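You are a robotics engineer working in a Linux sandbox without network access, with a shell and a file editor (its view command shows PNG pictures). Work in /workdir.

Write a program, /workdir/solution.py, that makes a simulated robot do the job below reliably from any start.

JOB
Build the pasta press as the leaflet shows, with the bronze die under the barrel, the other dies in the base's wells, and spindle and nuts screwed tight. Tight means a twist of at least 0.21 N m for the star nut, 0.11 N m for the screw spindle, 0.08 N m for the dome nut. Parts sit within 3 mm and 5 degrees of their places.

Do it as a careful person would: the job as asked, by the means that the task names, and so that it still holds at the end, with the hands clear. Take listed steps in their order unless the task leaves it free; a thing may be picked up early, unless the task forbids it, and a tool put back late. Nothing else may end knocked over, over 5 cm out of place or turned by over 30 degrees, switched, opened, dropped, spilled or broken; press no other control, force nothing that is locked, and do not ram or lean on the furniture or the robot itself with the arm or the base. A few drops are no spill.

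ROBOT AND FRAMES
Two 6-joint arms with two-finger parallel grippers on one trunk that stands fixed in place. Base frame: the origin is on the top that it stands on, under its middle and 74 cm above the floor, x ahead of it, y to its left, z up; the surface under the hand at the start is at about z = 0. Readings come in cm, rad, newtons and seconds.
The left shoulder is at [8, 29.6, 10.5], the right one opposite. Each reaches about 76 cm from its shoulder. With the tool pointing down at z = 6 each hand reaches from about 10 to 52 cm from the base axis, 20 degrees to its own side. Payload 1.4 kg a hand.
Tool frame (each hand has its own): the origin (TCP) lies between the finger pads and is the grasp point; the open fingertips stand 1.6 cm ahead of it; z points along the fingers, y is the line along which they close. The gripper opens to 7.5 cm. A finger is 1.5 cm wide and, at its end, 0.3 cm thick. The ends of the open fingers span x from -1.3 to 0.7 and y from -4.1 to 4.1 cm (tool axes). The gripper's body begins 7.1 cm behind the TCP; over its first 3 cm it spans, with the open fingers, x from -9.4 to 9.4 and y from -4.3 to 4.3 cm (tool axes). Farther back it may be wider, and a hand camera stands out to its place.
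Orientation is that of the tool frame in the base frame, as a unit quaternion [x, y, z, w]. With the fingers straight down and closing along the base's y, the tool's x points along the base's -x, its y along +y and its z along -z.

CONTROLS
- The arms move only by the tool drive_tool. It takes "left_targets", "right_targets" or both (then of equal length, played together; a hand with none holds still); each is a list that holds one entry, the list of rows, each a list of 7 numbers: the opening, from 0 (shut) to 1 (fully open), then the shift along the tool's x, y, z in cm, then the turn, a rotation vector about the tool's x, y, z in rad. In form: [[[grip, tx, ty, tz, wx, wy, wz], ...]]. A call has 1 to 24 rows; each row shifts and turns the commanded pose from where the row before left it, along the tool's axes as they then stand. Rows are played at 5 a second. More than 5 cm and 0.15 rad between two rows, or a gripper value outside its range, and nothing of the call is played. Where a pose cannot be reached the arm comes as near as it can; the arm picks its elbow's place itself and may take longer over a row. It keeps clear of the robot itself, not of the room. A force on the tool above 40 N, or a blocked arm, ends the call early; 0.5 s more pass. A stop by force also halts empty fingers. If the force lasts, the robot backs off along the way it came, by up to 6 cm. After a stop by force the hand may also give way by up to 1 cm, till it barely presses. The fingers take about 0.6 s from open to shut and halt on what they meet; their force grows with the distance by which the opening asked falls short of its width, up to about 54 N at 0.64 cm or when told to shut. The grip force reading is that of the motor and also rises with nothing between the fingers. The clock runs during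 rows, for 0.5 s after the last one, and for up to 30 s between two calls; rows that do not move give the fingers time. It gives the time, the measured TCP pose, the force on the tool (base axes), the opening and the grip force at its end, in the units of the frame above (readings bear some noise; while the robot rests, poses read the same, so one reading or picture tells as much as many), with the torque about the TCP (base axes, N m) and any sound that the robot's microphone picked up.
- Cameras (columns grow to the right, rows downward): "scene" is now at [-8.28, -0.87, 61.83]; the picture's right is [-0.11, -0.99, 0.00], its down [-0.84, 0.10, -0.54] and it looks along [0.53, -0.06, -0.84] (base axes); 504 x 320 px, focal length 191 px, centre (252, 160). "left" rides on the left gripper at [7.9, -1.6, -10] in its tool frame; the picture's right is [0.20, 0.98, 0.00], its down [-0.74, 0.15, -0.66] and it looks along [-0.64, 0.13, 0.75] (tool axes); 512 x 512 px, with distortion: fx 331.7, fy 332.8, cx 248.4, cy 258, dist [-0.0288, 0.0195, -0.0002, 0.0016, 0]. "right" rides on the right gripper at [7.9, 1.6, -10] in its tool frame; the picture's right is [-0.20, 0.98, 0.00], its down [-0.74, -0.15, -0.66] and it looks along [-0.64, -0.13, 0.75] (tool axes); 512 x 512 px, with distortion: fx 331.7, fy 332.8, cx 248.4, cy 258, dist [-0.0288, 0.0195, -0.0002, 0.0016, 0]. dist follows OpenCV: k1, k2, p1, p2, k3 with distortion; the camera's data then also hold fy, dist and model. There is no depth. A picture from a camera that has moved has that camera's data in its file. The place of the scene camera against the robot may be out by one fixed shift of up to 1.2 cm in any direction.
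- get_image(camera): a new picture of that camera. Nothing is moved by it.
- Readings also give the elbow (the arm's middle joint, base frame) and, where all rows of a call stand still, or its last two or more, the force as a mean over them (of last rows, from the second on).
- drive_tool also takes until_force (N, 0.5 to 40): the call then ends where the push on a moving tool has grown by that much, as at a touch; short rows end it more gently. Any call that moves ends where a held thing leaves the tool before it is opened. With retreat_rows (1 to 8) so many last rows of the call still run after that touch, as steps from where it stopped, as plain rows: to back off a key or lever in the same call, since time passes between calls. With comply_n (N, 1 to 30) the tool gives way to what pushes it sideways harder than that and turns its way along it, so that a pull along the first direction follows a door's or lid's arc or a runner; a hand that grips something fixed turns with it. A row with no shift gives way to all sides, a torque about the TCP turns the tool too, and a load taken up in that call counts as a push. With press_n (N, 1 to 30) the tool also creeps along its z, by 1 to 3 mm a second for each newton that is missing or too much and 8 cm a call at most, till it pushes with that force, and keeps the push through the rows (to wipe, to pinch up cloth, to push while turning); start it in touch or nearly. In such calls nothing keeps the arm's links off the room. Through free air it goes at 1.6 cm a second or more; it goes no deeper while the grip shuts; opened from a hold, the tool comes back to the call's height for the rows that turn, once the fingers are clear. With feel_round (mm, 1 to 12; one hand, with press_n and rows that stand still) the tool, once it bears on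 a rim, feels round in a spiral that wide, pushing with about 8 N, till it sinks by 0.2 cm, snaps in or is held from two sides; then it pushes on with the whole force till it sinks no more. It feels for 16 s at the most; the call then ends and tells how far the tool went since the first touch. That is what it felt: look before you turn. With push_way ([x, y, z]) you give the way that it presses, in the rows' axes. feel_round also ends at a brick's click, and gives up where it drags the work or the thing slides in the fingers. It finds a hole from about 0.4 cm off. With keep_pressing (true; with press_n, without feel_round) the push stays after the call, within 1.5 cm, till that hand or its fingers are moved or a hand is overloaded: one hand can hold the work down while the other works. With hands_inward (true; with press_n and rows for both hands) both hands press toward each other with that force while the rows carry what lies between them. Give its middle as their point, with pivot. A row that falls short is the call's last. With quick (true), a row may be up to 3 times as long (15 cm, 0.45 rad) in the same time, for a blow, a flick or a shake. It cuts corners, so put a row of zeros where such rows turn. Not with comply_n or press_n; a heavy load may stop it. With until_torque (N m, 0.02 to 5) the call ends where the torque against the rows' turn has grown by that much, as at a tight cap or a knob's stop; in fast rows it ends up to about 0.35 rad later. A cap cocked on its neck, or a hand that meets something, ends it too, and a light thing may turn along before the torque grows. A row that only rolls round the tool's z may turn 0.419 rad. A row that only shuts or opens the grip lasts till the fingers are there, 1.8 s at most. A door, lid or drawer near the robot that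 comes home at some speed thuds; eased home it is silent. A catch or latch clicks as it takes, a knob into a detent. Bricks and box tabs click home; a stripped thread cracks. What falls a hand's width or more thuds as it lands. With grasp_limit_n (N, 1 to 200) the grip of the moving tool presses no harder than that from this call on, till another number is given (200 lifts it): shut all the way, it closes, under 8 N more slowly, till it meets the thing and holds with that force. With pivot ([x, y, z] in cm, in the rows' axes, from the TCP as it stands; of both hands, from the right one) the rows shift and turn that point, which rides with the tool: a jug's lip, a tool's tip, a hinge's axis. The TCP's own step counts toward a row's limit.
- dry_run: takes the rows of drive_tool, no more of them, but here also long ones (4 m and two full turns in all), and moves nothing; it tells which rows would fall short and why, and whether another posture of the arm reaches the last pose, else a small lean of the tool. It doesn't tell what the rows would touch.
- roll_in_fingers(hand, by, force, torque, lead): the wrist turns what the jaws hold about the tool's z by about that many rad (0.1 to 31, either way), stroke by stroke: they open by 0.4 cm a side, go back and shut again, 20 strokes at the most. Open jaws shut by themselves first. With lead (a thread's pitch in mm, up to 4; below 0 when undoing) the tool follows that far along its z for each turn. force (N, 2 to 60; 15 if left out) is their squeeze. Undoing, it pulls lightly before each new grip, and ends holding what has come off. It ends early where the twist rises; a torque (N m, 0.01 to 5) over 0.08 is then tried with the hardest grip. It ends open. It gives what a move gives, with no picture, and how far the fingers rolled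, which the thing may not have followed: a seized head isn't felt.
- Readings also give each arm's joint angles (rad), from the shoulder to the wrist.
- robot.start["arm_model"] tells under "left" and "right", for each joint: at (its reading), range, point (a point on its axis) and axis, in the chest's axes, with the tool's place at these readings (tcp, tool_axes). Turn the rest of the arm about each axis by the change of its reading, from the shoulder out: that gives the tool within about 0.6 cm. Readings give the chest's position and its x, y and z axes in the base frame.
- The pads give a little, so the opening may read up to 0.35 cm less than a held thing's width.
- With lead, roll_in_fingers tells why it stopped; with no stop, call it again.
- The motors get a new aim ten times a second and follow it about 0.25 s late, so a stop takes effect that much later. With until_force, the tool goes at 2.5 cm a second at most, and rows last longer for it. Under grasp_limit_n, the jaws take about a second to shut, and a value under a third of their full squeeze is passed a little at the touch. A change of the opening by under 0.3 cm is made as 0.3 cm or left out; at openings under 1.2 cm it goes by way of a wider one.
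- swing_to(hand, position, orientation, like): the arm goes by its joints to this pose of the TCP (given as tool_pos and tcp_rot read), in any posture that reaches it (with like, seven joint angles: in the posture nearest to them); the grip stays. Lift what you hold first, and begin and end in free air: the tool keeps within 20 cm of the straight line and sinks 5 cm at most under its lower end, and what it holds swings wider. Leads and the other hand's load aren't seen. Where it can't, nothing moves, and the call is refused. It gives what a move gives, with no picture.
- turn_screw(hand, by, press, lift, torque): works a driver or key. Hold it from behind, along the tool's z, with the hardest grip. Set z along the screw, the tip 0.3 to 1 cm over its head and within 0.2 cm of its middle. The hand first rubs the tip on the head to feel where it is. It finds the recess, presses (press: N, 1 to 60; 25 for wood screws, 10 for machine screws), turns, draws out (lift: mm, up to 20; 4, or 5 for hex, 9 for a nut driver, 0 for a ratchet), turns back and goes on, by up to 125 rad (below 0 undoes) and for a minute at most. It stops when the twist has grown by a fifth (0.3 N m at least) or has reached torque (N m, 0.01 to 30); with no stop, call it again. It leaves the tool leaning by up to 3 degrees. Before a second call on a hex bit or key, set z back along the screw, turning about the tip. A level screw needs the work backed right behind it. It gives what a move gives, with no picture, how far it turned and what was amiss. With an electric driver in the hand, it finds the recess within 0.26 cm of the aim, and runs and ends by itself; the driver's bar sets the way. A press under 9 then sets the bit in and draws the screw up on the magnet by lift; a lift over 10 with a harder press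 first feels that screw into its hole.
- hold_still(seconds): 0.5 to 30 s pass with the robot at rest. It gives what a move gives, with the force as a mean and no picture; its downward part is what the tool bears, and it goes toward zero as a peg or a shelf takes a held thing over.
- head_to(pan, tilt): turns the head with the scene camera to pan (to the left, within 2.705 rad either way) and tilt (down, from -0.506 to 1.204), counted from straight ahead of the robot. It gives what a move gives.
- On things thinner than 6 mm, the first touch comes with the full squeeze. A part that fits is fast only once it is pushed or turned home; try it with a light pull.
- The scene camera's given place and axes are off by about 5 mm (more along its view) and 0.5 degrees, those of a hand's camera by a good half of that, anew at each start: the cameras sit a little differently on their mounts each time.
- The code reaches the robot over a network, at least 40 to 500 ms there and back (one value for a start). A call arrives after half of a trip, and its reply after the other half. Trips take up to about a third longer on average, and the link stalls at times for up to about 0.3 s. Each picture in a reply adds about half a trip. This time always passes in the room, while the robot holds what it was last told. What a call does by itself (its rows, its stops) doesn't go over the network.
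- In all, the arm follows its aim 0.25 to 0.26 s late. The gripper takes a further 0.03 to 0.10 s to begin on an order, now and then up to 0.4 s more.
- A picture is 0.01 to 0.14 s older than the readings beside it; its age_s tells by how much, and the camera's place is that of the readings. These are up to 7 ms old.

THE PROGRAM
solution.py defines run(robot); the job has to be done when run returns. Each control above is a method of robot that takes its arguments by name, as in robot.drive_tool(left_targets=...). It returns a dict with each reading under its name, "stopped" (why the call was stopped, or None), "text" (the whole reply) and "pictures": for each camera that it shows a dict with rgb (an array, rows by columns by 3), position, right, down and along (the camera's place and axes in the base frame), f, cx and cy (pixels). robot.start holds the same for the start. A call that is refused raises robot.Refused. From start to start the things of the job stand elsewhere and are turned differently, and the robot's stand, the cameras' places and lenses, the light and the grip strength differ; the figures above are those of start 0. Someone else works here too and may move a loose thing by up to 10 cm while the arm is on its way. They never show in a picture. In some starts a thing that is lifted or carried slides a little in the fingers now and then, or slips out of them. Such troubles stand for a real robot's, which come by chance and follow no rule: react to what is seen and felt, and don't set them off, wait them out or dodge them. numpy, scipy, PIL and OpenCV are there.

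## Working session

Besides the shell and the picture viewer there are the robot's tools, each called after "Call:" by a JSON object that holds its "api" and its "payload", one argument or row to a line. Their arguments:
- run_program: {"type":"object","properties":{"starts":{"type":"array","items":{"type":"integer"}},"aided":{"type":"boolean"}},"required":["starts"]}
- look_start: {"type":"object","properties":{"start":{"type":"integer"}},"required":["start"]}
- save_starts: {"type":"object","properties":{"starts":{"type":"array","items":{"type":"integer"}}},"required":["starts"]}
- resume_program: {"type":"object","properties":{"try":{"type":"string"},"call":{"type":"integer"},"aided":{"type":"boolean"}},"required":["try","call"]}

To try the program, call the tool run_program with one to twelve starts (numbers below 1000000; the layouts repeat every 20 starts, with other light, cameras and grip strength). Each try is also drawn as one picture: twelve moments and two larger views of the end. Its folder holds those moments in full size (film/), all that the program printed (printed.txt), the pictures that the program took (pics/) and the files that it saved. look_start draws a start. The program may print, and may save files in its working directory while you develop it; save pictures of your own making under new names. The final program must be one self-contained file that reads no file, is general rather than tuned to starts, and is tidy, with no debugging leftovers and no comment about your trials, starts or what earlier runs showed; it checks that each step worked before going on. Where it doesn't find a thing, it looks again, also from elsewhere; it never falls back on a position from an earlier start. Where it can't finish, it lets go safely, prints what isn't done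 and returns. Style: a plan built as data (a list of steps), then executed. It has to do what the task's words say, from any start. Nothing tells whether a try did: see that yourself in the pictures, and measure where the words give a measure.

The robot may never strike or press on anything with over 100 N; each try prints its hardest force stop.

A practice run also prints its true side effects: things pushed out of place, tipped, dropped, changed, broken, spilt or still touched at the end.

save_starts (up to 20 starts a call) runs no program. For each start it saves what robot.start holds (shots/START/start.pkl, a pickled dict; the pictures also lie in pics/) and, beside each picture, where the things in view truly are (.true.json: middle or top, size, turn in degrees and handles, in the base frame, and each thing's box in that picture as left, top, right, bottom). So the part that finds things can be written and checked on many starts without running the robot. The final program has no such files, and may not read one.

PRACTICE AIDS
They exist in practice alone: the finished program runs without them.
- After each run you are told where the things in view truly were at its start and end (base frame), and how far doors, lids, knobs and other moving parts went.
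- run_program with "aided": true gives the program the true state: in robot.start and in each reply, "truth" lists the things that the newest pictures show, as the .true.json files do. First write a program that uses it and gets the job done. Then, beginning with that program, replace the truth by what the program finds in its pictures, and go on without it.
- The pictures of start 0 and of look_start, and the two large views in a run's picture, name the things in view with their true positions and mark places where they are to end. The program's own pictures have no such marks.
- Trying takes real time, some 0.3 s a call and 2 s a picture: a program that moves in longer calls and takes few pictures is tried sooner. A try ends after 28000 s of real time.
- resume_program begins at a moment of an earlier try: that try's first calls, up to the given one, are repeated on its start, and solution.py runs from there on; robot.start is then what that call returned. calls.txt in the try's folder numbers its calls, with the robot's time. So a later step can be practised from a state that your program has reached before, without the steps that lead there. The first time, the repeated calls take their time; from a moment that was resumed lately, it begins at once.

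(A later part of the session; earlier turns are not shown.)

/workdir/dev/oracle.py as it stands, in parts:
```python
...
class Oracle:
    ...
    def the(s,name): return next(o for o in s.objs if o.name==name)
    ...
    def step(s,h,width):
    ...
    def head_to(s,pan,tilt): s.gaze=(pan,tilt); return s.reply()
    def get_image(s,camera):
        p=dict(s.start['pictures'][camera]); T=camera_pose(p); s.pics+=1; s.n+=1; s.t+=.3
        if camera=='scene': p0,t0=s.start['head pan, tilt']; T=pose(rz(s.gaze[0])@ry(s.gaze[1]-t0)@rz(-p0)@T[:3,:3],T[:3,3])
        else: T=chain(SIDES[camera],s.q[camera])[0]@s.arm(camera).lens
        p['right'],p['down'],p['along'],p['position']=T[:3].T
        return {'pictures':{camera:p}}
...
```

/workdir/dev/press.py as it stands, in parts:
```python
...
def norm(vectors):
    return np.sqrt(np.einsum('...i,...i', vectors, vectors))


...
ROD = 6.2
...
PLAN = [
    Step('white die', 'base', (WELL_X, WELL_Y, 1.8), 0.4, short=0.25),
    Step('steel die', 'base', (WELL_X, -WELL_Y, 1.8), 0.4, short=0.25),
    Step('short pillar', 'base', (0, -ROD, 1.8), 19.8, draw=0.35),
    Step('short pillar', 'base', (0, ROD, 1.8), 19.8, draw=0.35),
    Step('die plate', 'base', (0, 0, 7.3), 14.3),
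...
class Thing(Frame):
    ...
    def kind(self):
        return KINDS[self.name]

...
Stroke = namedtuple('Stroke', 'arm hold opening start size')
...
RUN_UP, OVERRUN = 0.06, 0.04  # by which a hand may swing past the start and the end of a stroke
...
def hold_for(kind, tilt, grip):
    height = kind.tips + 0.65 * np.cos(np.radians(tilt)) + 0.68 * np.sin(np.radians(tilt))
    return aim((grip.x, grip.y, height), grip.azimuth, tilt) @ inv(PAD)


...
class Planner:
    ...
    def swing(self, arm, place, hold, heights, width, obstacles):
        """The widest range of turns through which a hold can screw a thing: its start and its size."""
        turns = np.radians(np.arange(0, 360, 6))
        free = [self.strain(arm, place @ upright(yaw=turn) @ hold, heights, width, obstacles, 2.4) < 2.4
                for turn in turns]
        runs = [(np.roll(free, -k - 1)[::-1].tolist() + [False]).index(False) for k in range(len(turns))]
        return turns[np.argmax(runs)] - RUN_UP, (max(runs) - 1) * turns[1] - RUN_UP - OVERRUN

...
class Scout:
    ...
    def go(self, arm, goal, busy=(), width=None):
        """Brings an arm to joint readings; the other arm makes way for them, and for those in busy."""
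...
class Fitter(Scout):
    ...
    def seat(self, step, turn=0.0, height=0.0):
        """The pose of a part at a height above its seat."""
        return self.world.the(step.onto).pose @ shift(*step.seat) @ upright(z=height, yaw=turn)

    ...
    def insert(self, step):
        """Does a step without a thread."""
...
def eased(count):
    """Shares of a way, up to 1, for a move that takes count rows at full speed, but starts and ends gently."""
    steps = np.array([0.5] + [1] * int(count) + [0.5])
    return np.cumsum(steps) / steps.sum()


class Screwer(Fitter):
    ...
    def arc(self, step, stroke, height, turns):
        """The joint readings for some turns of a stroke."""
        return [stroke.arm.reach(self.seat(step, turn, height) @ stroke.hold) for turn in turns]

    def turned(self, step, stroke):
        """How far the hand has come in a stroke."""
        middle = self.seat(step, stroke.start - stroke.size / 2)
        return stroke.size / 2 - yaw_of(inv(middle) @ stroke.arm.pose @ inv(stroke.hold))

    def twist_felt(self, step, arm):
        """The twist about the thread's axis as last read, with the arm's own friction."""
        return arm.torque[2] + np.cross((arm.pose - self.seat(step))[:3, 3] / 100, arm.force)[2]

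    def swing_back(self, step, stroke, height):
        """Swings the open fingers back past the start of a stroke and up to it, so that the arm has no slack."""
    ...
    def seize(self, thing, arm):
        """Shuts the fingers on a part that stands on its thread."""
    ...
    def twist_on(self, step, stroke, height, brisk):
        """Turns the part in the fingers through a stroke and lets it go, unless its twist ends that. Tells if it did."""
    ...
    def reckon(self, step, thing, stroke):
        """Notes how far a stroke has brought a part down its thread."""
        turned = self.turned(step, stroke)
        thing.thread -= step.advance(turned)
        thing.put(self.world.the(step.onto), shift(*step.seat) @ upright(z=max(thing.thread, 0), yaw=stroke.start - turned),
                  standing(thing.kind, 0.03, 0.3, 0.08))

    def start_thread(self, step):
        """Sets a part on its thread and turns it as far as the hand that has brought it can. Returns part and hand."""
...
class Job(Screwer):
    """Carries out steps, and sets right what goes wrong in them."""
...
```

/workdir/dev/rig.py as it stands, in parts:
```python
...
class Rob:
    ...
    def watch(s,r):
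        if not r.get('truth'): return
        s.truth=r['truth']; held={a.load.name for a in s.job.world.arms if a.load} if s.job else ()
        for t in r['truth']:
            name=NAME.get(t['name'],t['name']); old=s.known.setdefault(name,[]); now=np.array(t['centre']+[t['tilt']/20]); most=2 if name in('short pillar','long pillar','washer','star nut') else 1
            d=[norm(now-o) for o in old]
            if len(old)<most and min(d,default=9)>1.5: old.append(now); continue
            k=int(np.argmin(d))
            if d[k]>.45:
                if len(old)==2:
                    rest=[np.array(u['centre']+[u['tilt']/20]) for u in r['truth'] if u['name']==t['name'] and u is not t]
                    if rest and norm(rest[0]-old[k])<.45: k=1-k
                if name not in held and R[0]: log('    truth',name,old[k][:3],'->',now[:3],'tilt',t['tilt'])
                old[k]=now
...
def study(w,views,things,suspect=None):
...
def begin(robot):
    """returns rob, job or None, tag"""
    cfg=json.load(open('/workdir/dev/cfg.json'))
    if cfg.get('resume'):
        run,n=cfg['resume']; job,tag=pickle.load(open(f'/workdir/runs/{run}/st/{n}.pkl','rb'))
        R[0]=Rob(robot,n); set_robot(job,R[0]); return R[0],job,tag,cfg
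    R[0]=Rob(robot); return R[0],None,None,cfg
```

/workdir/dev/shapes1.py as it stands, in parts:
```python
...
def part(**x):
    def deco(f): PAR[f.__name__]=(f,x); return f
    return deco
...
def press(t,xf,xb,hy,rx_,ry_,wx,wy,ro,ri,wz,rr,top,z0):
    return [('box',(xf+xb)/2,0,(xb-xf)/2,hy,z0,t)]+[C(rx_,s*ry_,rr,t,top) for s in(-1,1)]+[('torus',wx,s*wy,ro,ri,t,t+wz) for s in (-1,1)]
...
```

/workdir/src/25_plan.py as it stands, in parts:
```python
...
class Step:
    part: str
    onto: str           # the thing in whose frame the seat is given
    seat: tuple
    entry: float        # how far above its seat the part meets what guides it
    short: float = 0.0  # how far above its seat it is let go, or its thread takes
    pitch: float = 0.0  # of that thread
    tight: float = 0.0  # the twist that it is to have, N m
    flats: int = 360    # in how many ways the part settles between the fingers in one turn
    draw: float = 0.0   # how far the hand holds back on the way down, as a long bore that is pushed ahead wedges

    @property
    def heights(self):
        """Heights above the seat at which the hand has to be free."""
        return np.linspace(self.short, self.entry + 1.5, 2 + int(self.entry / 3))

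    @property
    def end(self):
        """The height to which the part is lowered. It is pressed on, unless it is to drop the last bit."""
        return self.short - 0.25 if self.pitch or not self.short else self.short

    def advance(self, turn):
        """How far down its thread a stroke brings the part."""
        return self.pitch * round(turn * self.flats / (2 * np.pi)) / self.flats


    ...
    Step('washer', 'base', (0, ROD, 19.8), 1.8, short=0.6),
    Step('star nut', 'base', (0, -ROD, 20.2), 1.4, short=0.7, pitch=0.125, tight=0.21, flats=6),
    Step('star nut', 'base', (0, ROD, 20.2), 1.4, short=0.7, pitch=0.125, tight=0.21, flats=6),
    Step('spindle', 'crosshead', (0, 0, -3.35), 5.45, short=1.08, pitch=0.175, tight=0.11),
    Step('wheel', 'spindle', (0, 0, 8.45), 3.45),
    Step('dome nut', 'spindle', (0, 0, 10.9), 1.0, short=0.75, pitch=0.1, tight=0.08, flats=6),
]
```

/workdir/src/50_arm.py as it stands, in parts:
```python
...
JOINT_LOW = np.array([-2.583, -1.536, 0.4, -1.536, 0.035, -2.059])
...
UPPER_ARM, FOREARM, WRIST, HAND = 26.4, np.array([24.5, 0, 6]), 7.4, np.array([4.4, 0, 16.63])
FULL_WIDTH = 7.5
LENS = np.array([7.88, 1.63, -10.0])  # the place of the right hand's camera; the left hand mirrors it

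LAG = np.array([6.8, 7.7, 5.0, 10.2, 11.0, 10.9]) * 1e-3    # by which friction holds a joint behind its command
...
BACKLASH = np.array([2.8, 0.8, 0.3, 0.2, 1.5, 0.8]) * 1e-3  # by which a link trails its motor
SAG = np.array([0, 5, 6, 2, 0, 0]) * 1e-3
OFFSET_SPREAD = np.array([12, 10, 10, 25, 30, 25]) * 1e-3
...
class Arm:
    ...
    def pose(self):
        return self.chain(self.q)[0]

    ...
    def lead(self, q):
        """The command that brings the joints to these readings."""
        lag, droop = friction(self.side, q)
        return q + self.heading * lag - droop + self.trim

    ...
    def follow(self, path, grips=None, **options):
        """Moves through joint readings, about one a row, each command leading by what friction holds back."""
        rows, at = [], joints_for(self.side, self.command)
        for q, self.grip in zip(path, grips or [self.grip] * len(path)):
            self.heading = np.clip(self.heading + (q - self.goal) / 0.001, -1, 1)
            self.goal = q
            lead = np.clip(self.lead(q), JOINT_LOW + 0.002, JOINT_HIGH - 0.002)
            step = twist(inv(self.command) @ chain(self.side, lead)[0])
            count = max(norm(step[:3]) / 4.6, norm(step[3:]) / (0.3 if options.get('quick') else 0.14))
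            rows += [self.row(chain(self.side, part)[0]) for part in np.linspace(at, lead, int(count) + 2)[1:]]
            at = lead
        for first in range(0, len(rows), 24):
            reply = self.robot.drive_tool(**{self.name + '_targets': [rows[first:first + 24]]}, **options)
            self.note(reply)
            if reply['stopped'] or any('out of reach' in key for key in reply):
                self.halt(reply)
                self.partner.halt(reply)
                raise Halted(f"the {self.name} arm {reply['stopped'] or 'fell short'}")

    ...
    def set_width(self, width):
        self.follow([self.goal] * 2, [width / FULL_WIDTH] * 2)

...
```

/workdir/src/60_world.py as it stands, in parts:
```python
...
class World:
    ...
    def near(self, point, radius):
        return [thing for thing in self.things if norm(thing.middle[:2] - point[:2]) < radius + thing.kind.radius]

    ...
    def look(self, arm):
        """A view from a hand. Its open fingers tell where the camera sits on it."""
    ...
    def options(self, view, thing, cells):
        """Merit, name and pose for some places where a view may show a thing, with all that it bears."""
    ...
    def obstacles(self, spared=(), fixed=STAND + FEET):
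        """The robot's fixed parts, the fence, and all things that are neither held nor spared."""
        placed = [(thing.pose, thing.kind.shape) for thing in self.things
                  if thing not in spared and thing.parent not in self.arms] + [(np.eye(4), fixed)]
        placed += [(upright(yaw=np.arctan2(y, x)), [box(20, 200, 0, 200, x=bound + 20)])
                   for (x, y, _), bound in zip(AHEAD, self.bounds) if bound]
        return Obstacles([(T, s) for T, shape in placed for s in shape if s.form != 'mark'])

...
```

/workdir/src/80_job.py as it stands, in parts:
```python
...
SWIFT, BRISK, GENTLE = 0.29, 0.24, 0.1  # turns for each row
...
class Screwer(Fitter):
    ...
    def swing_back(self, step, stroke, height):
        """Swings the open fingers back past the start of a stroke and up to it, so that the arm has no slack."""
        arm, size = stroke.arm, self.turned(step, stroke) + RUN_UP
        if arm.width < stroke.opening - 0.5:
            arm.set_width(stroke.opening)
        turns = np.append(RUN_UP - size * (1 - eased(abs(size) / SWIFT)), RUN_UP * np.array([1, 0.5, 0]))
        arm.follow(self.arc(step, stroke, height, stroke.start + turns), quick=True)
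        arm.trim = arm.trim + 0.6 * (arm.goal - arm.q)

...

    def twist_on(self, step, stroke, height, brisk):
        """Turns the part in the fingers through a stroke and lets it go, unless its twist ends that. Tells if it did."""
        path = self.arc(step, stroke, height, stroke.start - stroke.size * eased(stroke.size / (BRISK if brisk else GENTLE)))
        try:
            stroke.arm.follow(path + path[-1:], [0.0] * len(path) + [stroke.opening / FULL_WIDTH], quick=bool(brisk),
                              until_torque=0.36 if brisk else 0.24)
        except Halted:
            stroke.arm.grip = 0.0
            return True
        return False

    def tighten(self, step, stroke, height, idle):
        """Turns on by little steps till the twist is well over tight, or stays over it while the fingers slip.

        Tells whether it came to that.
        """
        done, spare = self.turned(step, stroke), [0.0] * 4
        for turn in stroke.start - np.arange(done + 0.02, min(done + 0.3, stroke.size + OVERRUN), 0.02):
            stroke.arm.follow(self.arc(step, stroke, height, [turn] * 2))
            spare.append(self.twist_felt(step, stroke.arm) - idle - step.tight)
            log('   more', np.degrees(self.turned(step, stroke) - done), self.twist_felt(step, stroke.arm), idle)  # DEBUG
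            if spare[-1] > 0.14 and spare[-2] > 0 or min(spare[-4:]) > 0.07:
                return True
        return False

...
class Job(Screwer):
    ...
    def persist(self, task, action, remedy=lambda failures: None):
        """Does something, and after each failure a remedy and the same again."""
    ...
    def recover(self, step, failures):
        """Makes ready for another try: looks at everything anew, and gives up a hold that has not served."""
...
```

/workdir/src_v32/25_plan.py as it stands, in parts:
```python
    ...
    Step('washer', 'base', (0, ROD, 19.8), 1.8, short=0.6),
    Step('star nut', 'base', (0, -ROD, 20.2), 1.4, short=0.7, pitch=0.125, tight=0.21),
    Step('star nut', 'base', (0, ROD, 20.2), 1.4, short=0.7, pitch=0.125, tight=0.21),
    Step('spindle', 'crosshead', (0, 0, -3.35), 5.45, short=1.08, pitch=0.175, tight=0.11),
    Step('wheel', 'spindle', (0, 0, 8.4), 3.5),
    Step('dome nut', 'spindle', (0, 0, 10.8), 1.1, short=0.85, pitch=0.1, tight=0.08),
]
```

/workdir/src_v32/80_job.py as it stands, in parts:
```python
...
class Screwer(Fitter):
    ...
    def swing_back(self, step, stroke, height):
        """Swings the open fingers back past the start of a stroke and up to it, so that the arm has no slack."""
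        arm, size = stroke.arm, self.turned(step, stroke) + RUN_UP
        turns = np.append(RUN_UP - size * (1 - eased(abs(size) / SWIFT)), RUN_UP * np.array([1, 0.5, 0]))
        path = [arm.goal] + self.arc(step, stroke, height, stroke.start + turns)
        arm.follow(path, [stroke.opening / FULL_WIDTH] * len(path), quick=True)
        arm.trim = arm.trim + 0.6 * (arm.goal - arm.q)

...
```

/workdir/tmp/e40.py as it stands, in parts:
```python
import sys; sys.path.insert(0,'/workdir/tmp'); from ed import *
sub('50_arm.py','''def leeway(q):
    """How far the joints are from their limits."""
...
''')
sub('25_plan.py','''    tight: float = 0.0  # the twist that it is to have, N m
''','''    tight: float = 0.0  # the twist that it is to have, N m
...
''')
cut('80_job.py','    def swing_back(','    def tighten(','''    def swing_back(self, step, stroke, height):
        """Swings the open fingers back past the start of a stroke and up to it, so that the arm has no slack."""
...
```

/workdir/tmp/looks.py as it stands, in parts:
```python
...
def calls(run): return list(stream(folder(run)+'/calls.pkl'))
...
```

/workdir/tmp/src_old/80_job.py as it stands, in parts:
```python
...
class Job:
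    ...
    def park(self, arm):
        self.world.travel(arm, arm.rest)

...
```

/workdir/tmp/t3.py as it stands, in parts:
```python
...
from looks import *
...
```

```bash
cd /workdir; cat > dev/exp40.py <<'E'
"""stroke variants on a star nut on the bare rod"""
from rig import *
def run(robot):
    rob,old,first,cfg=begin(robot)
    try:
        j=Job(rob); rob.job=j; j.begin(); step=PLAN[13]; w=j.world
        thing,arm=j.start_thread(step)
        best=j.planner.stroke(thing,j.seat(step),(0,step.short),arm); arm=best.arm
        busy=j.arc(step,best,thing.thread,best.start-np.linspace(0,best.size,6)); j.go(arm,busy[0],busy,best.opening)
        w.study([w.look(arm)],[o for o in w.near(thing.middle,9) if o is not thing])
        def yaw():
            t=[t for t in rob.truth if t['name']=='star nut' and t['centre'][2]>10]
            return t[0]['yaw'] if t else np.nan
        d=lambda a,b:round((b-a+180)%360-180)
        print('stroke',arm.name,round(np.degrees(np.arccos(-best.hold[2,2]))),round(np.degrees(best.size)))
        for tag,room,late,swift,brisk in (('narrow',.9,0,.29,.24),('wide',1.7,0,.29,.24),('wide late',1.7,1,.29,.24),('wide fast',1.7,0,.42,.34)):
            press.SWIFT,press.BRISK=swift,brisk; press.QUICK=.44 if swift>.3 else .3
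            stroke=best._replace(opening=2.9+2*room); out=[]; arm.set_width(stroke.opening); t0=rob.t
            for k in range(4):
                h=thing.thread; y0=yaw()
                if late and k:
                    size=j.turned(step,stroke)+RUN_UP; turns=np.append(RUN_UP-size*(1-eased(abs(size)/swift)),RUN_UP*np.array([1,.5,0]))
                    path=[arm.goal]+j.arc(step,stroke,h,stroke.start+turns); arm.follow(path,[stroke.opening/7.5]*len(path),quick=True); arm.trim=arm.trim+.6*(arm.goal-arm.q)
                else: j.swing_back(step,stroke,h)
                y1=yaw(); j.seize(thing,arm); y2=yaw(); wd=arm.width
                st=j.twist_on(step,stroke._replace(opening=0.0) if late else stroke,h,True); y3=yaw()
                out.append((d(y0,y1),d(y1,y2),d(y2,y3),wd,round(j.twist_felt(step,arm),2),round(arm.width,1))+(('STOP',) if st else ())); j.reckon(step,thing,stroke)
            print(tag,round((rob.t-t0)/4,1),str(out).replace('np.float64',''))
    except Exception: print(traceback.format_exc()[-600:])
    print('real',round(time.time()-rob.t0))
E
python3 - <<'E'
import sys; sys.path.insert(0,'/workdir/tmp'); from ed import *
sub('50_arm.py',"(0.3 if options.get('quick') else 0.14)","(QUICK if options.get('quick') else 0.14)","FULL_WIDTH = 7.5\n","FULL_WIDTH = 7.5\nQUICK = 0.3  # the greatest turn in a quick row\n")
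E
python3 build.py exp40; echo '{}' > dev/cfg.json; cat solution.py
```

```text
import sys
sys.path.insert(0,'/workdir/dev')
from exp40 import run
```

Call:
{"api": "run_program", "payload": {
  "starts": [300,303,309,317],
  "aided": true
}}

```text
start 300: the program ran to its end; ended at 171 s after 64 calls; force stops 0; side effects: none; picture: runs/033_start300/film.png
truly, at the start (base frame, cm): press base middle [33.1, -17.1, 10.8], turned -59.0 degrees; short pillar middle [38.2, 12.0, 3.6], turned -48.0 degrees; long pillar middle [34.5, 16.1, 5.6], turned -48.0 degrees; brass washer middle [29.9, 11.9, 1.8], turned -48.0 degrees; short pillar middle [45.5, 3.8, 3.6], turned -48.0 degrees; long pillar middle [41.8, 7.9, 5.6], turned -48.0 degrees; brass washer middle [33.6, 7.8, 1.8], turned -48.0 degrees; die plate middle [46.2, -34.2, 0.7], turned -50.0 degrees; crosshead bar middle [15.5, -5.6, 1.1], turned -63.0 degrees; bronze die middle [50.2, -22.6, 0.7], turned -54.0 degrees; white die middle [55.1, -27.1, 0.7], turned -45.0 degrees; steel die middle [15.0, 25.2, 0.7], turned -28.0 degrees; brass barrel middle [60.3, -33.7, 3.1], turned -41.0 degrees; nylon piston middle [43.0, -43.8, 2.5], turned -56.0 degrees; hand wheel middle [67.8, -43.2, 1.2], turned -41.0 degrees; star nut middle [21.6, 7.8, 1.0], turned -68.0 degrees
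truly, at the end (base frame, cm): press base middle [33.1, -17.1, 10.8], turned -59.0 degrees; short pillar middle [38.2, 12.0, 3.6], turned -48.0 degrees; long pillar middle [34.5, 16.1, 5.6], turned -48.0 degrees; brass washer middle [29.9, 11.9, 1.8], turned -48.0 degrees; short pillar middle [45.5, 3.8, 3.6], turned -48.0 degrees; long pillar middle [41.8, 7.9, 5.6], turned -48.0 degrees; brass washer middle [33.6, 7.8, 1.8], turned -48.0 degrees; die plate middle [46.2, -34.2, 0.7], turned -50.0 degrees; crosshead bar middle [15.5, -5.6, 1.1], turned -63.0 degrees; bronze die middle [50.2, -22.6, 0.7], turned -54.0 degrees; white die middle [55.1, -27.1, 0.7], turned -45.0 degrees; steel die middle [15.0, 25.2, 0.7], turned -28.0 degrees; brass barrel middle [60.3, -33.7, 3.1], turned -41.0 degrees; nylon piston middle [43.0, -43.8, 2.5], turned -56.0 degrees; hand wheel middle [67.8, -43.2, 1.2], turned -41.0 degrees; star nut middle [21.6, 7.8, 1.0], turned -68.0 degrees
stroke right 50 114
Traceback (most recent call last):
  File "/workdir/dev/exp40.py", line 27, in run
    out.append((d(y0,y1),d(y1,y2),d(y2,y3),wd,round(j.twist_felt(step,arm),2),round(arm.width,1))+(('STOP',) if st else ())); j.reckon(step,thing,stroke)
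                ~^^^^^^^
  File "/workdir/dev/exp40.py", line 14, in <lambda>
    d=lambda a,b:round((b-a+180)%360-180)
                 ~~~~~^^^^^^^^^^^^^^^^^^^
ValueError: cannot convert float NaN to integer

real 339

start 303: the program ran to its end; ended at 121 s after 34 calls; force stops 0; side effects: none; picture: runs/033_start303/film.png
truly, at the start (base frame, cm): press base middle [27.6, 7.8, 10.8], turned -89.0 degrees; short pillar middle [43.6, 37.1, 3.6], turned -78.0 degrees; long pillar middle [42.5, 42.5, 5.6], turned -78.0 degrees; short pillar middle [45.8, 26.4, 3.6], turned -78.0 degrees; long pillar middle [44.7, 31.7, 5.6], turned -78.0 degrees; die plate middle [24.4, -11.8, 0.7], turned -94.0 degrees; crosshead bar middle [28.8, 31.4, 1.1], turned -92.0 degrees; bronze die middle [43.5, 4.7, 0.7], turned -78.0 degrees; white die middle [37.0, -6.7, 0.7], turned -98.0 degrees; steel die middle [34.5, 51.4, 0.7], turned -59.0 degrees; brass barrel middle [36.0, -21.7, 3.1], turned -96.0 degrees; nylon piston middle [15.3, -26.6, 2.5], turned -76.0 degrees; hand wheel middle [34.0, -35.3, 1.2], turned -80.0 degrees; star nut middle [25.3, 49.1, 1.0], turned -118.0 degrees; screw spindle middle [38.9, 27.8, 6.8], turned -78.0 degrees; dome nut middle [15.8, -20.4, 1.0], turned -82.0 degrees
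truly, at the end (base frame, cm): press base middle [27.6, 7.8, 10.8], turned -89.0 degrees; short pillar middle [43.6, 37.1, 3.6], turned -78.0 degrees; long pillar middle [42.5, 42.5, 5.6], turned -78.0 degrees; short pillar middle [45.8, 26.4, 3.6], turned -78.0 degrees; long pillar middle [44.7, 31.7, 5.6], turned -78.0 degrees; die plate middle [24.4, -11.8, 0.7], turned -94.0 degrees; crosshead bar middle [28.8, 31.4, 1.1], turned -92.0 degrees; bronze die middle [43.5, 4.7, 0.7], turned -78.0 degrees; white die middle [37.0, -6.7, 0.7], turned -98.0 degrees; steel die middle [34.5, 51.4, 0.7], turned -59.0 degrees; brass barrel middle [36.0, -21.7, 3.1], turned -96.0 degrees; nylon piston middle [15.3, -26.6, 2.5], turned -76.0 degrees; hand wheel middle [34.0, -35.3, 1.2], turned -80.0 degrees; star nut middle [24.6, 43.8, 1.0], turned -120.0 degrees; screw spindle middle [38.9, 27.8, 6.8], turned -78.0 degrees; dome nut middle [15.8, -20.4, 1.0], turned -82.0 degrees
^^^^^^
  File "/workdir/dev/press.py", line 2222, in start_thread
    eyes = self.bring(step)
  File "/workdir/dev/press.py", line 2120, in bring
    self.fetch(step)
    ~~~~~~~~~~^^^^^^
  File "/workdir/dev/press.py", line 2007, in fetch
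    if not self.hover(thing, grasp):
           ~~~~~~~~~~^^^^^^^^^^^^^^
  File "/workdir/dev/press.py", line 1947, in hover
    self.inspect([arm], thing)
    ~~~~~~~~~~~~^^^^^^^^^^^^^^
  File "/workdir/dev/press.py", line 1846, in inspect
    raise Trouble(f'the {other.name} is not where it should be')
press.Trouble: the star nut is not where it should be

real 198

start 309: the program ran to its end; ended at 275 s after 113 calls; force stops 0; side effects: none; picture: runs/033_start309/film.png
truly, at the start (base frame, cm): press base middle [23.9, 14.0, 10.8], turned -100.0 degrees; short pillar middle [36.3, 39.0, 3.6], turned -95.0 degrees; long pillar middle [36.8, 44.5, 5.6], turned -95.0 degrees; brass washer middle [30.6, 45.0, 1.8], turned -95.0 degrees; short pillar middle [35.4, 28.0, 3.6], turned -95.0 degrees; long pillar middle [35.9, 33.5, 5.6], turned -95.0 degrees; brass washer middle [30.1, 39.5, 1.8], turned -95.0 degrees; die plate middle [12.9, -5.9, 0.7], turned -88.0 degrees; crosshead bar middle [19.0, 36.2, 1.1], turned -98.0 degrees; bronze die middle [31.1, -0.1, 0.7], turned -91.0 degrees; white die middle [23.4, -9.0, 0.7], turned -74.0 degrees; brass barrel middle [33.0, -17.4, 3.1], turned -72.0 degrees; nylon piston middle [15.9, -17.8, 2.5], turned -92.0 degrees; hand wheel middle [30.3, -30.8, 1.2], turned -99.0 degrees; star nut middle [14.1, 48.4, 1.0], turned -104.0 degrees; star nut middle [7.1, 44.9, 1.0], turned -115.0 degrees
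truly, at the end (base frame, cm): press base middle [23.9, 14.0, 10.8], turned -100.0 degrees; short pillar middle [36.3, 39.0, 3.6], turned -95.0 degrees; long pillar middle [36.8, 44.5, 5.6], turned -95.0 degrees; brass washer middle [30.6, 45.0, 1.8], turned -95.0 degrees; short pillar middle [35.4, 28.0, 3.6], turned -95.0 degrees; long pillar middle [35.9, 33.5, 5.6], turned -95.0 degrees; brass washer middle [30.1, 39.5, 1.8], turned -95.0 degrees; die plate middle [12.9, -5.9, 0.7], turned -88.0 degrees; crosshead bar middle [19.0, 36.2, 1.1], turned -98.0 degrees; bronze die middle [31.1, -0.1, 0.7], turned -91.0 degrees; white die middle [23.4, -9.0, 0.7], turned -74.0 degrees; steel die middle [29.3, 56.0, 0.7], turned -104.0 degrees; brass barrel middle [33.0, -17.4, 3.1], turned -72.0 degrees; nylon piston middle [15.9, -17.8, 2.5], turned -92.0 degrees; hand wheel middle [30.3, -30.8, 1.2], turned -99.0 degrees; star nut middle [25.8, 7.4, 21.4], turned -1.0 degrees
stroke left 40 108
narrow 6.5 [(0, 8, -98, 2.75, (0.07), 4.8), (17, 0, -95, 3.13, (0.11), 4.7), (15, -1, -96, 3.12, (0.11), 4.7), (15, 2, -95, 2.77, (0.11), 4.7)]
wide 6.9 [(0, 0, -99, 3.17, (0.07), 6.2), (0, 0, -95, 3.06, (0.1), 6.3), (0, -1, -102, 2.97, (0.1), 6.3), (0, 0, -93, 3.18, (0.08), 6.3)]
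wide late 7.2 [(0, 4, -105, 2.77, (0.14), 2.8), (0, -1, -109, 3.04, (0.11), 3.0), (-1, 0, -107, 3.17, (0.15), 3.1), (0, 0, -105, 3.17, (0.13), 3.2)]
wide fast 6.1 [(4, 7, -96, 2.76, (0.13), 6.3), (4, -1, -92, 3.18, (0.1), 6.3), (0, 4, -93, 2.77, (0.07), 6.3), (4, -1, -95, 3.19, (0.09), 6.3)]
real 502

start 317: the program ran to its end; ended at 165 s after 62 calls; force stops 0; side effects: none; picture: runs/033_start317/film.png
truly, at the start (base frame, cm): press base middle [29.2, 8.9, 10.8], turned -80.0 degrees; short pillar middle [45.0, 36.8, 3.6], turned -89.0 degrees; long pillar middle [44.9, 42.3, 5.6], turned -89.0 degrees; brass washer middle [38.7, 42.2, 1.8], turned -89.0 degrees; short pillar middle [45.3, 25.8, 3.6], turned -89.0 degrees; long pillar middle [45.1, 31.3, 5.6], turned -89.0 degrees; brass washer middle [38.8, 36.7, 1.8], turned -89.0 degrees; die plate middle [17.0, -12.1, 0.7], turned -90.0 degrees; crosshead bar middle [27.7, 30.4, 1.1], turned -124.0 degrees; bronze die middle [33.4, -5.8, 0.7], turned -83.0 degrees; white die middle [26.3, -11.1, 0.7], turned -79.0 degrees; brass barrel middle [35.7, -22.3, 3.1], turned -90.0 degrees; nylon piston middle [24.0, -24.7, 2.5], turned -69.0 degrees; hand wheel middle [32.2, -35.0, 1.2], turned -80.0 degrees; star nut middle [18.3, 29.4, 1.0], turned -74.0 degrees; star nut middle [14.9, 45.1, 1.0], turned -105.0 degrees
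truly, at the end (base frame, cm): press base middle [29.5, 8.7, 10.8], turned -78.0 degrees; short pillar middle [45.0, 36.8, 3.6], turned -89.0 degrees; long pillar middle [44.9, 42.3, 5.6], turned -89.0 degrees; brass washer middle [38.7, 42.2, 1.8], turned -89.0 degrees; short pillar middle [45.3, 25.8, 3.6], turned -89.0 degrees; long pillar middle [45.1, 31.3, 5.6], turned -89.0 degrees; brass washer middle [38.8, 36.7, 1.8], turned -89.0 degrees; die plate middle [17.0, -12.1, 0.7], turned -90.0 degrees; crosshead bar middle [27.7, 30.4, 1.1], turned -124.0 degrees; bronze die middle [33.4, -5.8, 0.7], turned -83.0 degrees; white die middle [26.3, -11.1, 0.7], turned -79.0 degrees; steel die middle [30.4, 49.5, 0.7], turned -101.0 degrees; brass barrel middle [35.7, -22.3, 3.1], turned -90.0 degrees; nylon piston middle [24.0, -24.7, 2.5], turned -69.0 degrees; hand wheel middle [32.2, -35.0, 1.2], turned -80.0 degrees; star nut middle [18.3, 29.4, 1.0], turned -74.0 degrees
stroke right 60 126
Traceback (most recent call last):
  File "/workdir/dev/exp40.py", line 27, in run
    out.append((d(y0,y1),d(y1,y2),d(y2,y3),wd,round(j.twist_felt(step,arm),2),round(arm.width,1))+(('STOP',) if st else ())); j.reckon(step,thing,stroke)
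                ~^^^^^^^
  File "/workdir/dev/exp40.py", line 14, in <lambda>
    d=lambda a,b:round((b-a+180)%360-180)
                 ~~~~~^^^^^^^^^^^^^^^^^^^
ValueError: cannot convert float NaN to integer

real 328
```

```bash
cd /workdir; grep -v "option\|sight\|slack" runs/033_start317/log.txt | tail -22 | cut -c1-200; cd tmp; python3 t3.py 033_start317 52 62; cat > t9.py <<'E'
from looks import *
for nm,kw,r,n in calls('033_start317'):
    if n>44: print(n,nm,[(t['name'],t['centre'],t['yaw'],t['tilt']) for t in r.get('truth') or [] if t['name'] in('press base',) or t['name']=='star nut' and t['centre'][2]>5],r.get('right_grip_width'))
E
python3 t9.py
```

```text
  31   98.2    look left star nut 0.88 d0.4
  32  101.0    approach [1.53 2.01 1.72]
  33  103.4    approach [-0.33 -0.58 -0.93]
  34  104.4 gripped 2.79 off [0.4 0.9 0.9 mm 0.1 -0.1 0.2 deg]
  37  113.8    travel left [-0.2 0.7 0.7 mm 0.0 0.1 -0.3 deg] False
  39  121.3    travel right [-1.1 -5.0 -0.9 mm 0.9 -0.3 -1.0 deg] False
  41  121.3    look left right base 0.90 d2.5; leaflet 0.99 d6.8; star nut 0.94 d1.4
  42  124.5    approach [0.27 0.84 0.65]
  43  126.9    approach [0.75 0.4  0.52]
  44  129.3    approach [0.63 0.59 0.6 ]
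  46  129.3    look left right base 0.89 d1.7; leaflet 1.00 d2.2; star nut 0.90 d1.1
  46  129.3 miss [-0.8 -0.6 1.3 mm -0.2 0.1 0.1 deg] sd [0.5 0.5 0.5 mm 0.4 0.3 0.6 deg]
  47  132.2 in 0.74
  48  137.3 wiggled 0.10
  50  137.3    look left right base 0.90 d0.8; leaflet 1.00 d0.7; star nut 0.87 d0.5
  50  137.3 seen [0.2 0.3 0.1 mm -0.8 0.2 0.1 deg]
  50  137.3 down [0.2 0.3 -1.9 mm -0.8 0.2 0.1 deg]
  54  143.8    look left right base 0.88 d1.2; leaflet 1.00 d2.1; star nut 0.83 d1.1
  54  143.8 started [0.03 0.53 0.  ]
  56  153.4    travel left [1.6 2.4 -1.7 mm -1.2 0.1 -1.0 deg] False
  57  157.4    travel right [-1.9 1.1 -0.2 mm -0.2 -0.1 -0.1 deg] False
  58  157.4    look right base 0.83 d1.3
52 drive left 2 [33.6  4.8 22. ] cmd-pos [ 2. -0.  1.] q [ 0.67  0.01  1.52  0.97  1.36 -0.24] dq [ -7.  14. -20.  13. -11.  -7.] F [-5.1, 3.0, -4.7] [-0.04, -0.05, 0.04] {}  []
55 drive left 24 [31.  34.5 27.5] cmd-pos [-4.  0. -6.] q [-0.23 -0.36  1.59  1.23  1.44 -0.16] dq [-11.  -7.  22.   6.  -9.  -3.] F [2.4, -0.8, 3.4] [-0.02, -0.07, 0.07] {}  []
56 drive left 8 [21.7 42.1 26. ] cmd-pos [-3. -3. -5.] q [-0.71 -0.59  1.77  1.27  1.47 -0.13] dq [-6. -2. 10. 15. -9. -7.] F [2.9, -0.5, 3.1] [0.06, -0.05, 0.08] {}  []
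57 drive right 17 [33.6  3.6 23.2] cmd-pos [-5.  2.  7.] q [ 0.61  0.41  1.08  1.32  0.58 -1.3 ] dq [  5. -26.  19. -22. -14.  14.] F [7.2, 2.5, 2.9] [-0.06, 0.01, 0.03] {}  []
59 drive right 2 [33.6  3.7 23.2] cmd-pos [-5.  1.  7.] q [ 0.61  0.41  1.09  1.31  0.57 -1.29] dq [  5. -21.  11. -10. -13.   5.] F [7.8, 2.4, 3.7] [-0.03, -0.01, 0.03] {}  []
60 drive right 5 [33.3  3.4 23.4] cmd-pos [1. 2. 3.] q [ 0.61  0.4   1.09  1.33  0.57 -1.31] dq [  8. -16.   8. -32.  22.  31.] F [6.3, 0.8, 3.6] [0.02, 0.06, 0.02] {}  []
61 drive right 1 [33.7  3.6 23.5] cmd-pos [-1.  1.  2.] q [ 0.61  0.4   1.09  1.3   0.58 -1.29] dq [  8. -11.   6. -18.  17.  21.] F [3.1, -0.1, 1.4] [0.07, 0.07, 0.11] {}  []
62 drive right 12 [32.2  4.7 24.2] cmd-pos [0. 2. 0.] q [1.22 0.42 1.07 1.3  2.64 1.2 ] dq [  6.  22. -29.  25.  18.  21.] F [-0.3, -7.2, -4.9] [0.08, 0.09, 0.06] {'until_torque': 0.36}  []
45 get_image [('press base', [29.2, 8.9, 10.8], -80.0, 0)] None
46 get_image [('press base', [29.2, 8.9, 10.8], -80.0, 0)] None
47 drive_tool [('press base', [29.2, 8.9, 10.8], -80.0, 0)] 7.5
48 drive_tool [('press base', [29.2, 8.9, 10.8], -80.0, 0)] 7.5
49 get_image [('press base', [29.2, 8.9, 10.8], -80.0, 0)] None
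50 get_image [('press base', [29.2, 8.9, 10.8], -80.0, 0)] None
51 drive_tool [('press base', [29.2, 8.9, 10.8], -80.0, 0)] 7.5
52 drive_tool [('press base', [29.2, 8.9, 10.8], -80.0, 0)] 7.5
53 get_image [('press base', [29.2, 8.9, 10.8], -80.0, 0)] None
54 get_image [('press base', [29.2, 8.9, 10.8], -80.0, 0)] None
55 drive_tool [('press base', [29.2, 8.9, 10.8], -80.0, 0)] 7.5
56 drive_tool [('press base', [29.2, 8.9, 10.8], -80.0, 0)] 7.5
57 drive_tool [('press base', [29.2, 8.9, 10.8], -80.0, 0)] 6.3
58 get_image [('press base', [29.2, 8.9, 10.8], -80.0, 0)] None
59 drive_tool [('press base', [29.2, 8.9, 10.8], -80.0, 0)] 4.7
60 drive_tool [('press base', [29.2, 8.9, 10.8], -80.0, 0)] 4.7
61 drive_tool [('press base', [29.2, 8.9, 10.8], -80.0, 0)] 2.76
62 drive_tool [('press base', [29.5, 8.7, 10.8], -78.0, 0)] 4.65
```

```bash
cd /workdir; cat > tmp/e41.py <<'E'
import sys; sys.path.insert(0,'/workdir/tmp'); from ed import *
sub('25_plan.py','''    flats: int = 360    # in how many ways the part settles between the fingers in one turn
''','',"(0, -ROD, 20.2), 1.4, short=0.7, pitch=0.125, tight=0.21, flats=6)","(0, -ROD, 20.2), 1.4, short=0.7, pitch=0.125, tight=0.21)",
"(0, ROD, 20.2), 1.4, short=0.7, pitch=0.125, tight=0.21, flats=6)","(0, ROD, 20.2), 1.4, short=0.7, pitch=0.125, tight=0.21)",
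"tight=0.08, flats=6)","tight=0.08)","self.pitch * round(turn * self.flats / (2 * np.pi)) / self.flats","self.pitch * turn / (2 * np.pi)",
'"""How far down its thread a stroke brings the part."""','"""How far down its thread a turn brings the part."""')
sub('80_job.py','''        if arm.width < stroke.opening - 0.5:
            arm.set_width(stroke.opening)
''','','''        arm.follow(self.arc(step, stroke, height, stroke.start + turns), quick=True)
''','''        path = [arm.goal] + self.arc(step, stroke, height, stroke.start + turns)
        arm.follow(path, [stroke.opening / FULL_WIDTH] * len(path), quick=True)
''')
cut('80_job.py','    def twist_on(','    def tighten(','''    def twist_on(self, step, stroke, height, brisk):
        """Turns the part in the fingers through a stroke. Tells whether its twist ended that."""
        turns = stroke.start - stroke.size * eased(stroke.size / (BRISK if brisk else GENTLE))
        try:
            stroke.arm.follow(self.arc(step, stroke, height, turns), quick=bool(brisk),
                              until_torque=0.36 if brisk else 0.24)
        except Halted:
            return True
        return False

''')
sub('50_arm.py','''        for q, self.grip in zip(path, grips or [self.grip] * len(path)):
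''','''        speeds = np.gradient([self.goal, *path], axis=0)[1:] * options.get('quick', False)
        speeds[-1] = 0
        for q, speed, self.grip in zip(path, speeds, grips or [self.grip] * len(path)):
''','lead = np.clip(self.lead(q), JOINT_LOW','lead = np.clip(self.lead(q) + TRAIL * speed, JOINT_LOW',
"SAG = np","TRAIL = np.array([0, 0, 0, 1, 1, 1]) * 0.3                  # by how many rows a joint trails the first ones\nSAG = np",
"QUICK = 0.3 ","QUICK = 0.42 ")
E
python3 tmp/e41.py; cat > dev/exp41.py <<'E'
"""time lead of the wrist, on a star nut on the bare rod"""
from rig import *
def run(robot):
    rob,old,first,cfg=begin(robot)
    try:
        j=Job(rob); rob.job=j; j.begin(); step=PLAN[13]; w=j.world
        thing,arm=j.persist('x',lambda:j.start_thread(step),lambda f:j.recover(step,f))
        best=j.planner.stroke(thing,j.seat(step),(0,step.short),arm); arm=best.arm
        if w.the('base').pose[0,3]>30:
            hold=hold_for(thing.kind,70,thing.kind.grips[0]); sw=j.planner.swing(arm,j.seat(step),hold,(0,.7),6.3,w.obstacles([thing]))
            if sw[1]>1.2: best=Stroke(arm,hold,6.3,sw[0],min(sw[1],1.9))
        busy=j.arc(step,best,thing.thread,best.start-np.linspace(0,best.size,6)); j.go(arm,busy[0],busy,best.opening); j.park(arm.partner)
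        rob.head_to(pan=2.0,tilt=-.3); rob.get_image(camera='scene'); rob.get_image(camera=arm.partner.name)
        def tr(name,z):
            t=[t for t in rob.truth if t['name']==name and t['centre'][2]>z]
            return t[0] if t else {'yaw':0,'centre':[0,0,0]}
        yaw=lambda:tr('star nut',10)['yaw']
        d=lambda a,b:round((b-a+180)%360-180)
        print('stroke',arm.name,round(np.degrees(np.arccos(-best.hold[2,2]))),round(np.degrees(best.size)))
        stroke=best._replace(opening=4.4); arm.set_width(4.4)
        for trail,n in (([0,0,0,.3,.3,.3],3),([0,0,0,.5,.5,.5],2),([0,0,0,.15,.15,.15],2),([0,0,0,0,.3,.3],2),([0,0,0,0,0,0],2),([0,0,0,.7,.7,.7],1)):
            press.TRAIL=np.array(trail); out=[]
            w.study([w.look(arm)],[o for o in w.near(thing.middle,9) if o is not thing]); b0=tr('press base',0)
            for k in range(n):
                h=thing.thread; y0=yaw(); j.swing_back(step,stroke,h)
                y1=yaw(); j.seize(thing,arm); y2=yaw()
                st=j.twist_on(step,stroke,h,True); y3=yaw()
                out.append((d(y0,y1),d(y2,y3))+(('STOP',) if st else ())); j.reckon(step,thing,stroke)
            b1=tr('press base',0); print(trail[3:5],out,'base',round(norm(np.subtract(b1['centre'],b0['centre'])),1),b1['yaw']-b0['yaw'])
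    except Exception: print(traceback.format_exc()[-600:])
    print('real',round(time.time()-rob.t0))
E
python3 build.py exp41; python3 dev/oracle.py "[3]"
```

```text
3 sim 1603 (gripped 193) calls 802 pics 208 cpu 57 ['5:  4.9', 'l108', 'l108', 'l114', 'l108'] {} [np.float64(0.37), np.float64(0.35), np.float64(0.37), np.float64(0.52)]
```

Call:
{"api": "run_program", "payload": {
  "starts": [300,309,317],
  "aided": true
}}

```text
start 300: the program ran to its end; ended at 212 s after 81 calls; force stops 0; side effects: pp nut is still touched; picture: runs/034_start300/film.png
truly, at the start (base frame, cm): press base middle [33.1, -17.1, 10.8], turned -59.0 degrees; short pillar middle [38.2, 12.0, 3.6], turned -48.0 degrees; long pillar middle [34.5, 16.1, 5.6], turned -48.0 degrees; brass washer middle [29.9, 11.9, 1.8], turned -48.0 degrees; short pillar middle [45.5, 3.8, 3.6], turned -48.0 degrees; long pillar middle [41.8, 7.9, 5.6], turned -48.0 degrees; brass washer middle [33.6, 7.8, 1.8], turned -48.0 degrees; die plate middle [46.2, -34.2, 0.7], turned -50.0 degrees; crosshead bar middle [15.5, -5.6, 1.1], turned -63.0 degrees; bronze die middle [50.2, -22.6, 0.7], turned -54.0 degrees; white die middle [55.1, -27.1, 0.7], turned -45.0 degrees; steel die middle [15.0, 25.2, 0.7], turned -28.0 degrees; brass barrel middle [60.3, -33.7, 3.1], turned -41.0 degrees; nylon piston middle [43.0, -43.8, 2.5], turned -56.0 degrees; hand wheel middle [67.8, -43.2, 1.2], turned -41.0 degrees; star nut middle [21.6, 7.8, 1.0], turned -68.0 degrees
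truly, at the end (base frame, cm): press base middle [33.1, -17.1, 10.8], turned -59.0 degrees; long pillar middle [41.8, 7.9, 5.6], turned -48.0 degrees; star nut middle [38.9, -20.8, 21.7], turned 37.0 degrees; screw spindle middle [38.8, 1.5, 6.8], turned -48.0 degrees; leaflet middle [75.9, -17.1, 13.3], turned -64.0 degrees
stroke right 70 109
[0.3, 0.3] [(0, -94), (0, -108), (2, -110)] base 0.0 0.0
[0.5, 0.5] [(0, -108), (3, -107)] base 0.0 0.0
ke,h,True); y3=yaw()
  File "/workdir/dev/press.py", line 2193, in twist_on
    stroke.arm.follow(self.arc(step, stroke, height, turns), quick=bool(brisk),
                      ~~~~~~~~^^^^^^^^^^^^^^^^^^^^^^^^^^^^^
  File "/workdir/dev/press.py", line 2161, in arc
    return [stroke.arm.reach(self.seat(step, turn, height) @ stroke.hold) for turn in turns]
            ~~~~~~~~~~~~~~~~^^^^^^^^^^^^^^^^^^^^^^^^^^^^^^^^^^^^^^^^^^^^^
  File "/workdir/dev/press.py", line 1028, in reach
    raise Trouble(f'the {self.name} arm cannot reach that far')
press.Trouble: the right arm cannot reach that far

real 425

start 309: the program ran to its end; ended at 244 s after 104 calls; force stops 0; side effects: pp nut is still touched; picture: runs/034_start309/film.png
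truly, at the start (base frame, cm): press base middle [23.9, 14.0, 10.8], turned -100.0 degrees; short pillar middle [36.3, 39.0, 3.6], turned -95.0 degrees; long pillar middle [36.8, 44.5, 5.6], turned -95.0 degrees; brass washer middle [30.6, 45.0, 1.8], turned -95.0 degrees; short pillar middle [35.4, 28.0, 3.6], turned -95.0 degrees; long pillar middle [35.9, 33.5, 5.6], turned -95.0 degrees; brass washer middle [30.1, 39.5, 1.8], turned -95.0 degrees; die plate middle [12.9, -5.9, 0.7], turned -88.0 degrees; crosshead bar middle [19.0, 36.2, 1.1], turned -98.0 degrees; bronze die middle [31.1, -0.1, 0.7], turned -91.0 degrees; white die middle [23.4, -9.0, 0.7], turned -74.0 degrees; brass barrel middle [33.0, -17.4, 3.1], turned -72.0 degrees; nylon piston middle [15.9, -17.8, 2.5], turned -92.0 degrees; hand wheel middle [30.3, -30.8, 1.2], turned -99.0 degrees; star nut middle [14.1, 48.4, 1.0], turned -104.0 degrees; star nut middle [7.1, 44.9, 1.0], turned -115.0 degrees
truly, at the end (base frame, cm): press base middle [23.9, 14.0, 10.8], turned -100.0 degrees; die plate middle [12.9, -5.9, 0.7], turned -88.0 degrees; bronze die middle [31.1, -0.1, 0.7], turned -91.0 degrees; white die middle [23.4, -9.0, 0.7], turned -74.0 degrees; brass barrel middle [33.0, -17.4, 3.1], turned -72.0 degrees; nylon piston middle [15.9, -17.8, 2.5], turned -92.0 degrees; hand wheel middle [30.3, -30.8, 1.2], turned -99.0 degrees; star nut middle [25.8, 7.4, 21.5], turned -43.0 degrees; dome nut middle [16.6, -30.9, 1.0], turned -98.0 degrees; leaflet middle [51.2, -3.3, 13.3], turned -83.0 degrees
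stroke left 40 108
[0.3, 0.3] [(0, -106), (0, -107), (-1, -106)] base 0.0 0.0
[0.5, 0.5] [(0, -106), (0, -106)] base 0.0 0.0
[0.15, 0.15] [(4, -107), (3, -106)] base 0.0 0.0
[0, 0.3] [(4, -95), (10, -107)] base 0.0 0.0
[0, 0] [(17, -98), (27, -103)] base 0.0 0.0
[0.7, 0.7] [(3, -107)] base 0.0 0.0
real 512

start 317: the program ran to its end; ended at 231 s after 100 calls; force stops 0; side effects: pp nut is still touched; picture: runs/034_start317/film.png
truly, at the start (base frame, cm): press base middle [29.2, 8.9, 10.8], turned -80.0 degrees; short pillar middle [45.0, 36.8, 3.6], turned -89.0 degrees; long pillar middle [44.9, 42.3, 5.6], turned -89.0 degrees; brass washer middle [38.7, 42.2, 1.8], turned -89.0 degrees; short pillar middle [45.3, 25.8, 3.6], turned -89.0 degrees; long pillar middle [45.1, 31.3, 5.6], turned -89.0 degrees; brass washer middle [38.8, 36.7, 1.8], turned -89.0 degrees; die plate middle [17.0, -12.1, 0.7], turned -90.0 degrees; crosshead bar middle [27.7, 30.4, 1.1], turned -124.0 degrees; bronze die middle [33.4, -5.8, 0.7], turned -83.0 degrees; white die middle [26.3, -11.1, 0.7], turned -79.0 degrees; brass barrel middle [35.7, -22.3, 3.1], turned -90.0 degrees; nylon piston middle [24.0, -24.7, 2.5], turned -69.0 degrees; hand wheel middle [32.2, -35.0, 1.2], turned -80.0 degrees; star nut middle [18.3, 29.4, 1.0], turned -74.0 degrees; star nut middle [14.9, 45.1, 1.0], turned -105.0 degrees
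truly, at the end (base frame, cm): press base middle [30.8, 7.4, 10.8], turned -85.0 degrees; short pillar middle [45.0, 36.8, 3.6], turned -89.0 degrees; long pillar middle [44.9, 42.3, 5.6], turned -89.0 degrees; long pillar middle [45.1, 31.3, 5.6], turned -89.0 degrees; star nut middle [34.2, 1.5, 21.5], turned -18.0 degrees; leaflet middle [57.7, -10.8, 13.3], turned -96.0 degrees; parts board middle [41.8, 34.0, 1.9], turned -89.0 degrees
stroke right 70 109
[0.3, 0.3] [(0, -107), (2, -110), (11, -108)] base 0.1 0.0
[0.5, 0.5] [(1, -106), (0, -118)] base 0.0 1.0
[0.15, 0.15] [(24, -106), (26, -121)] base 0.3 -2.0
[0, 0.3] [(6, -110), (7, -109)] base 0.4 -1.0
[0, 0] [(28, -109), (40, -109)] base 1.1 -5.0
[0.7, 0.7] [(29, -107)] base 0.4 2.0
real 489
```

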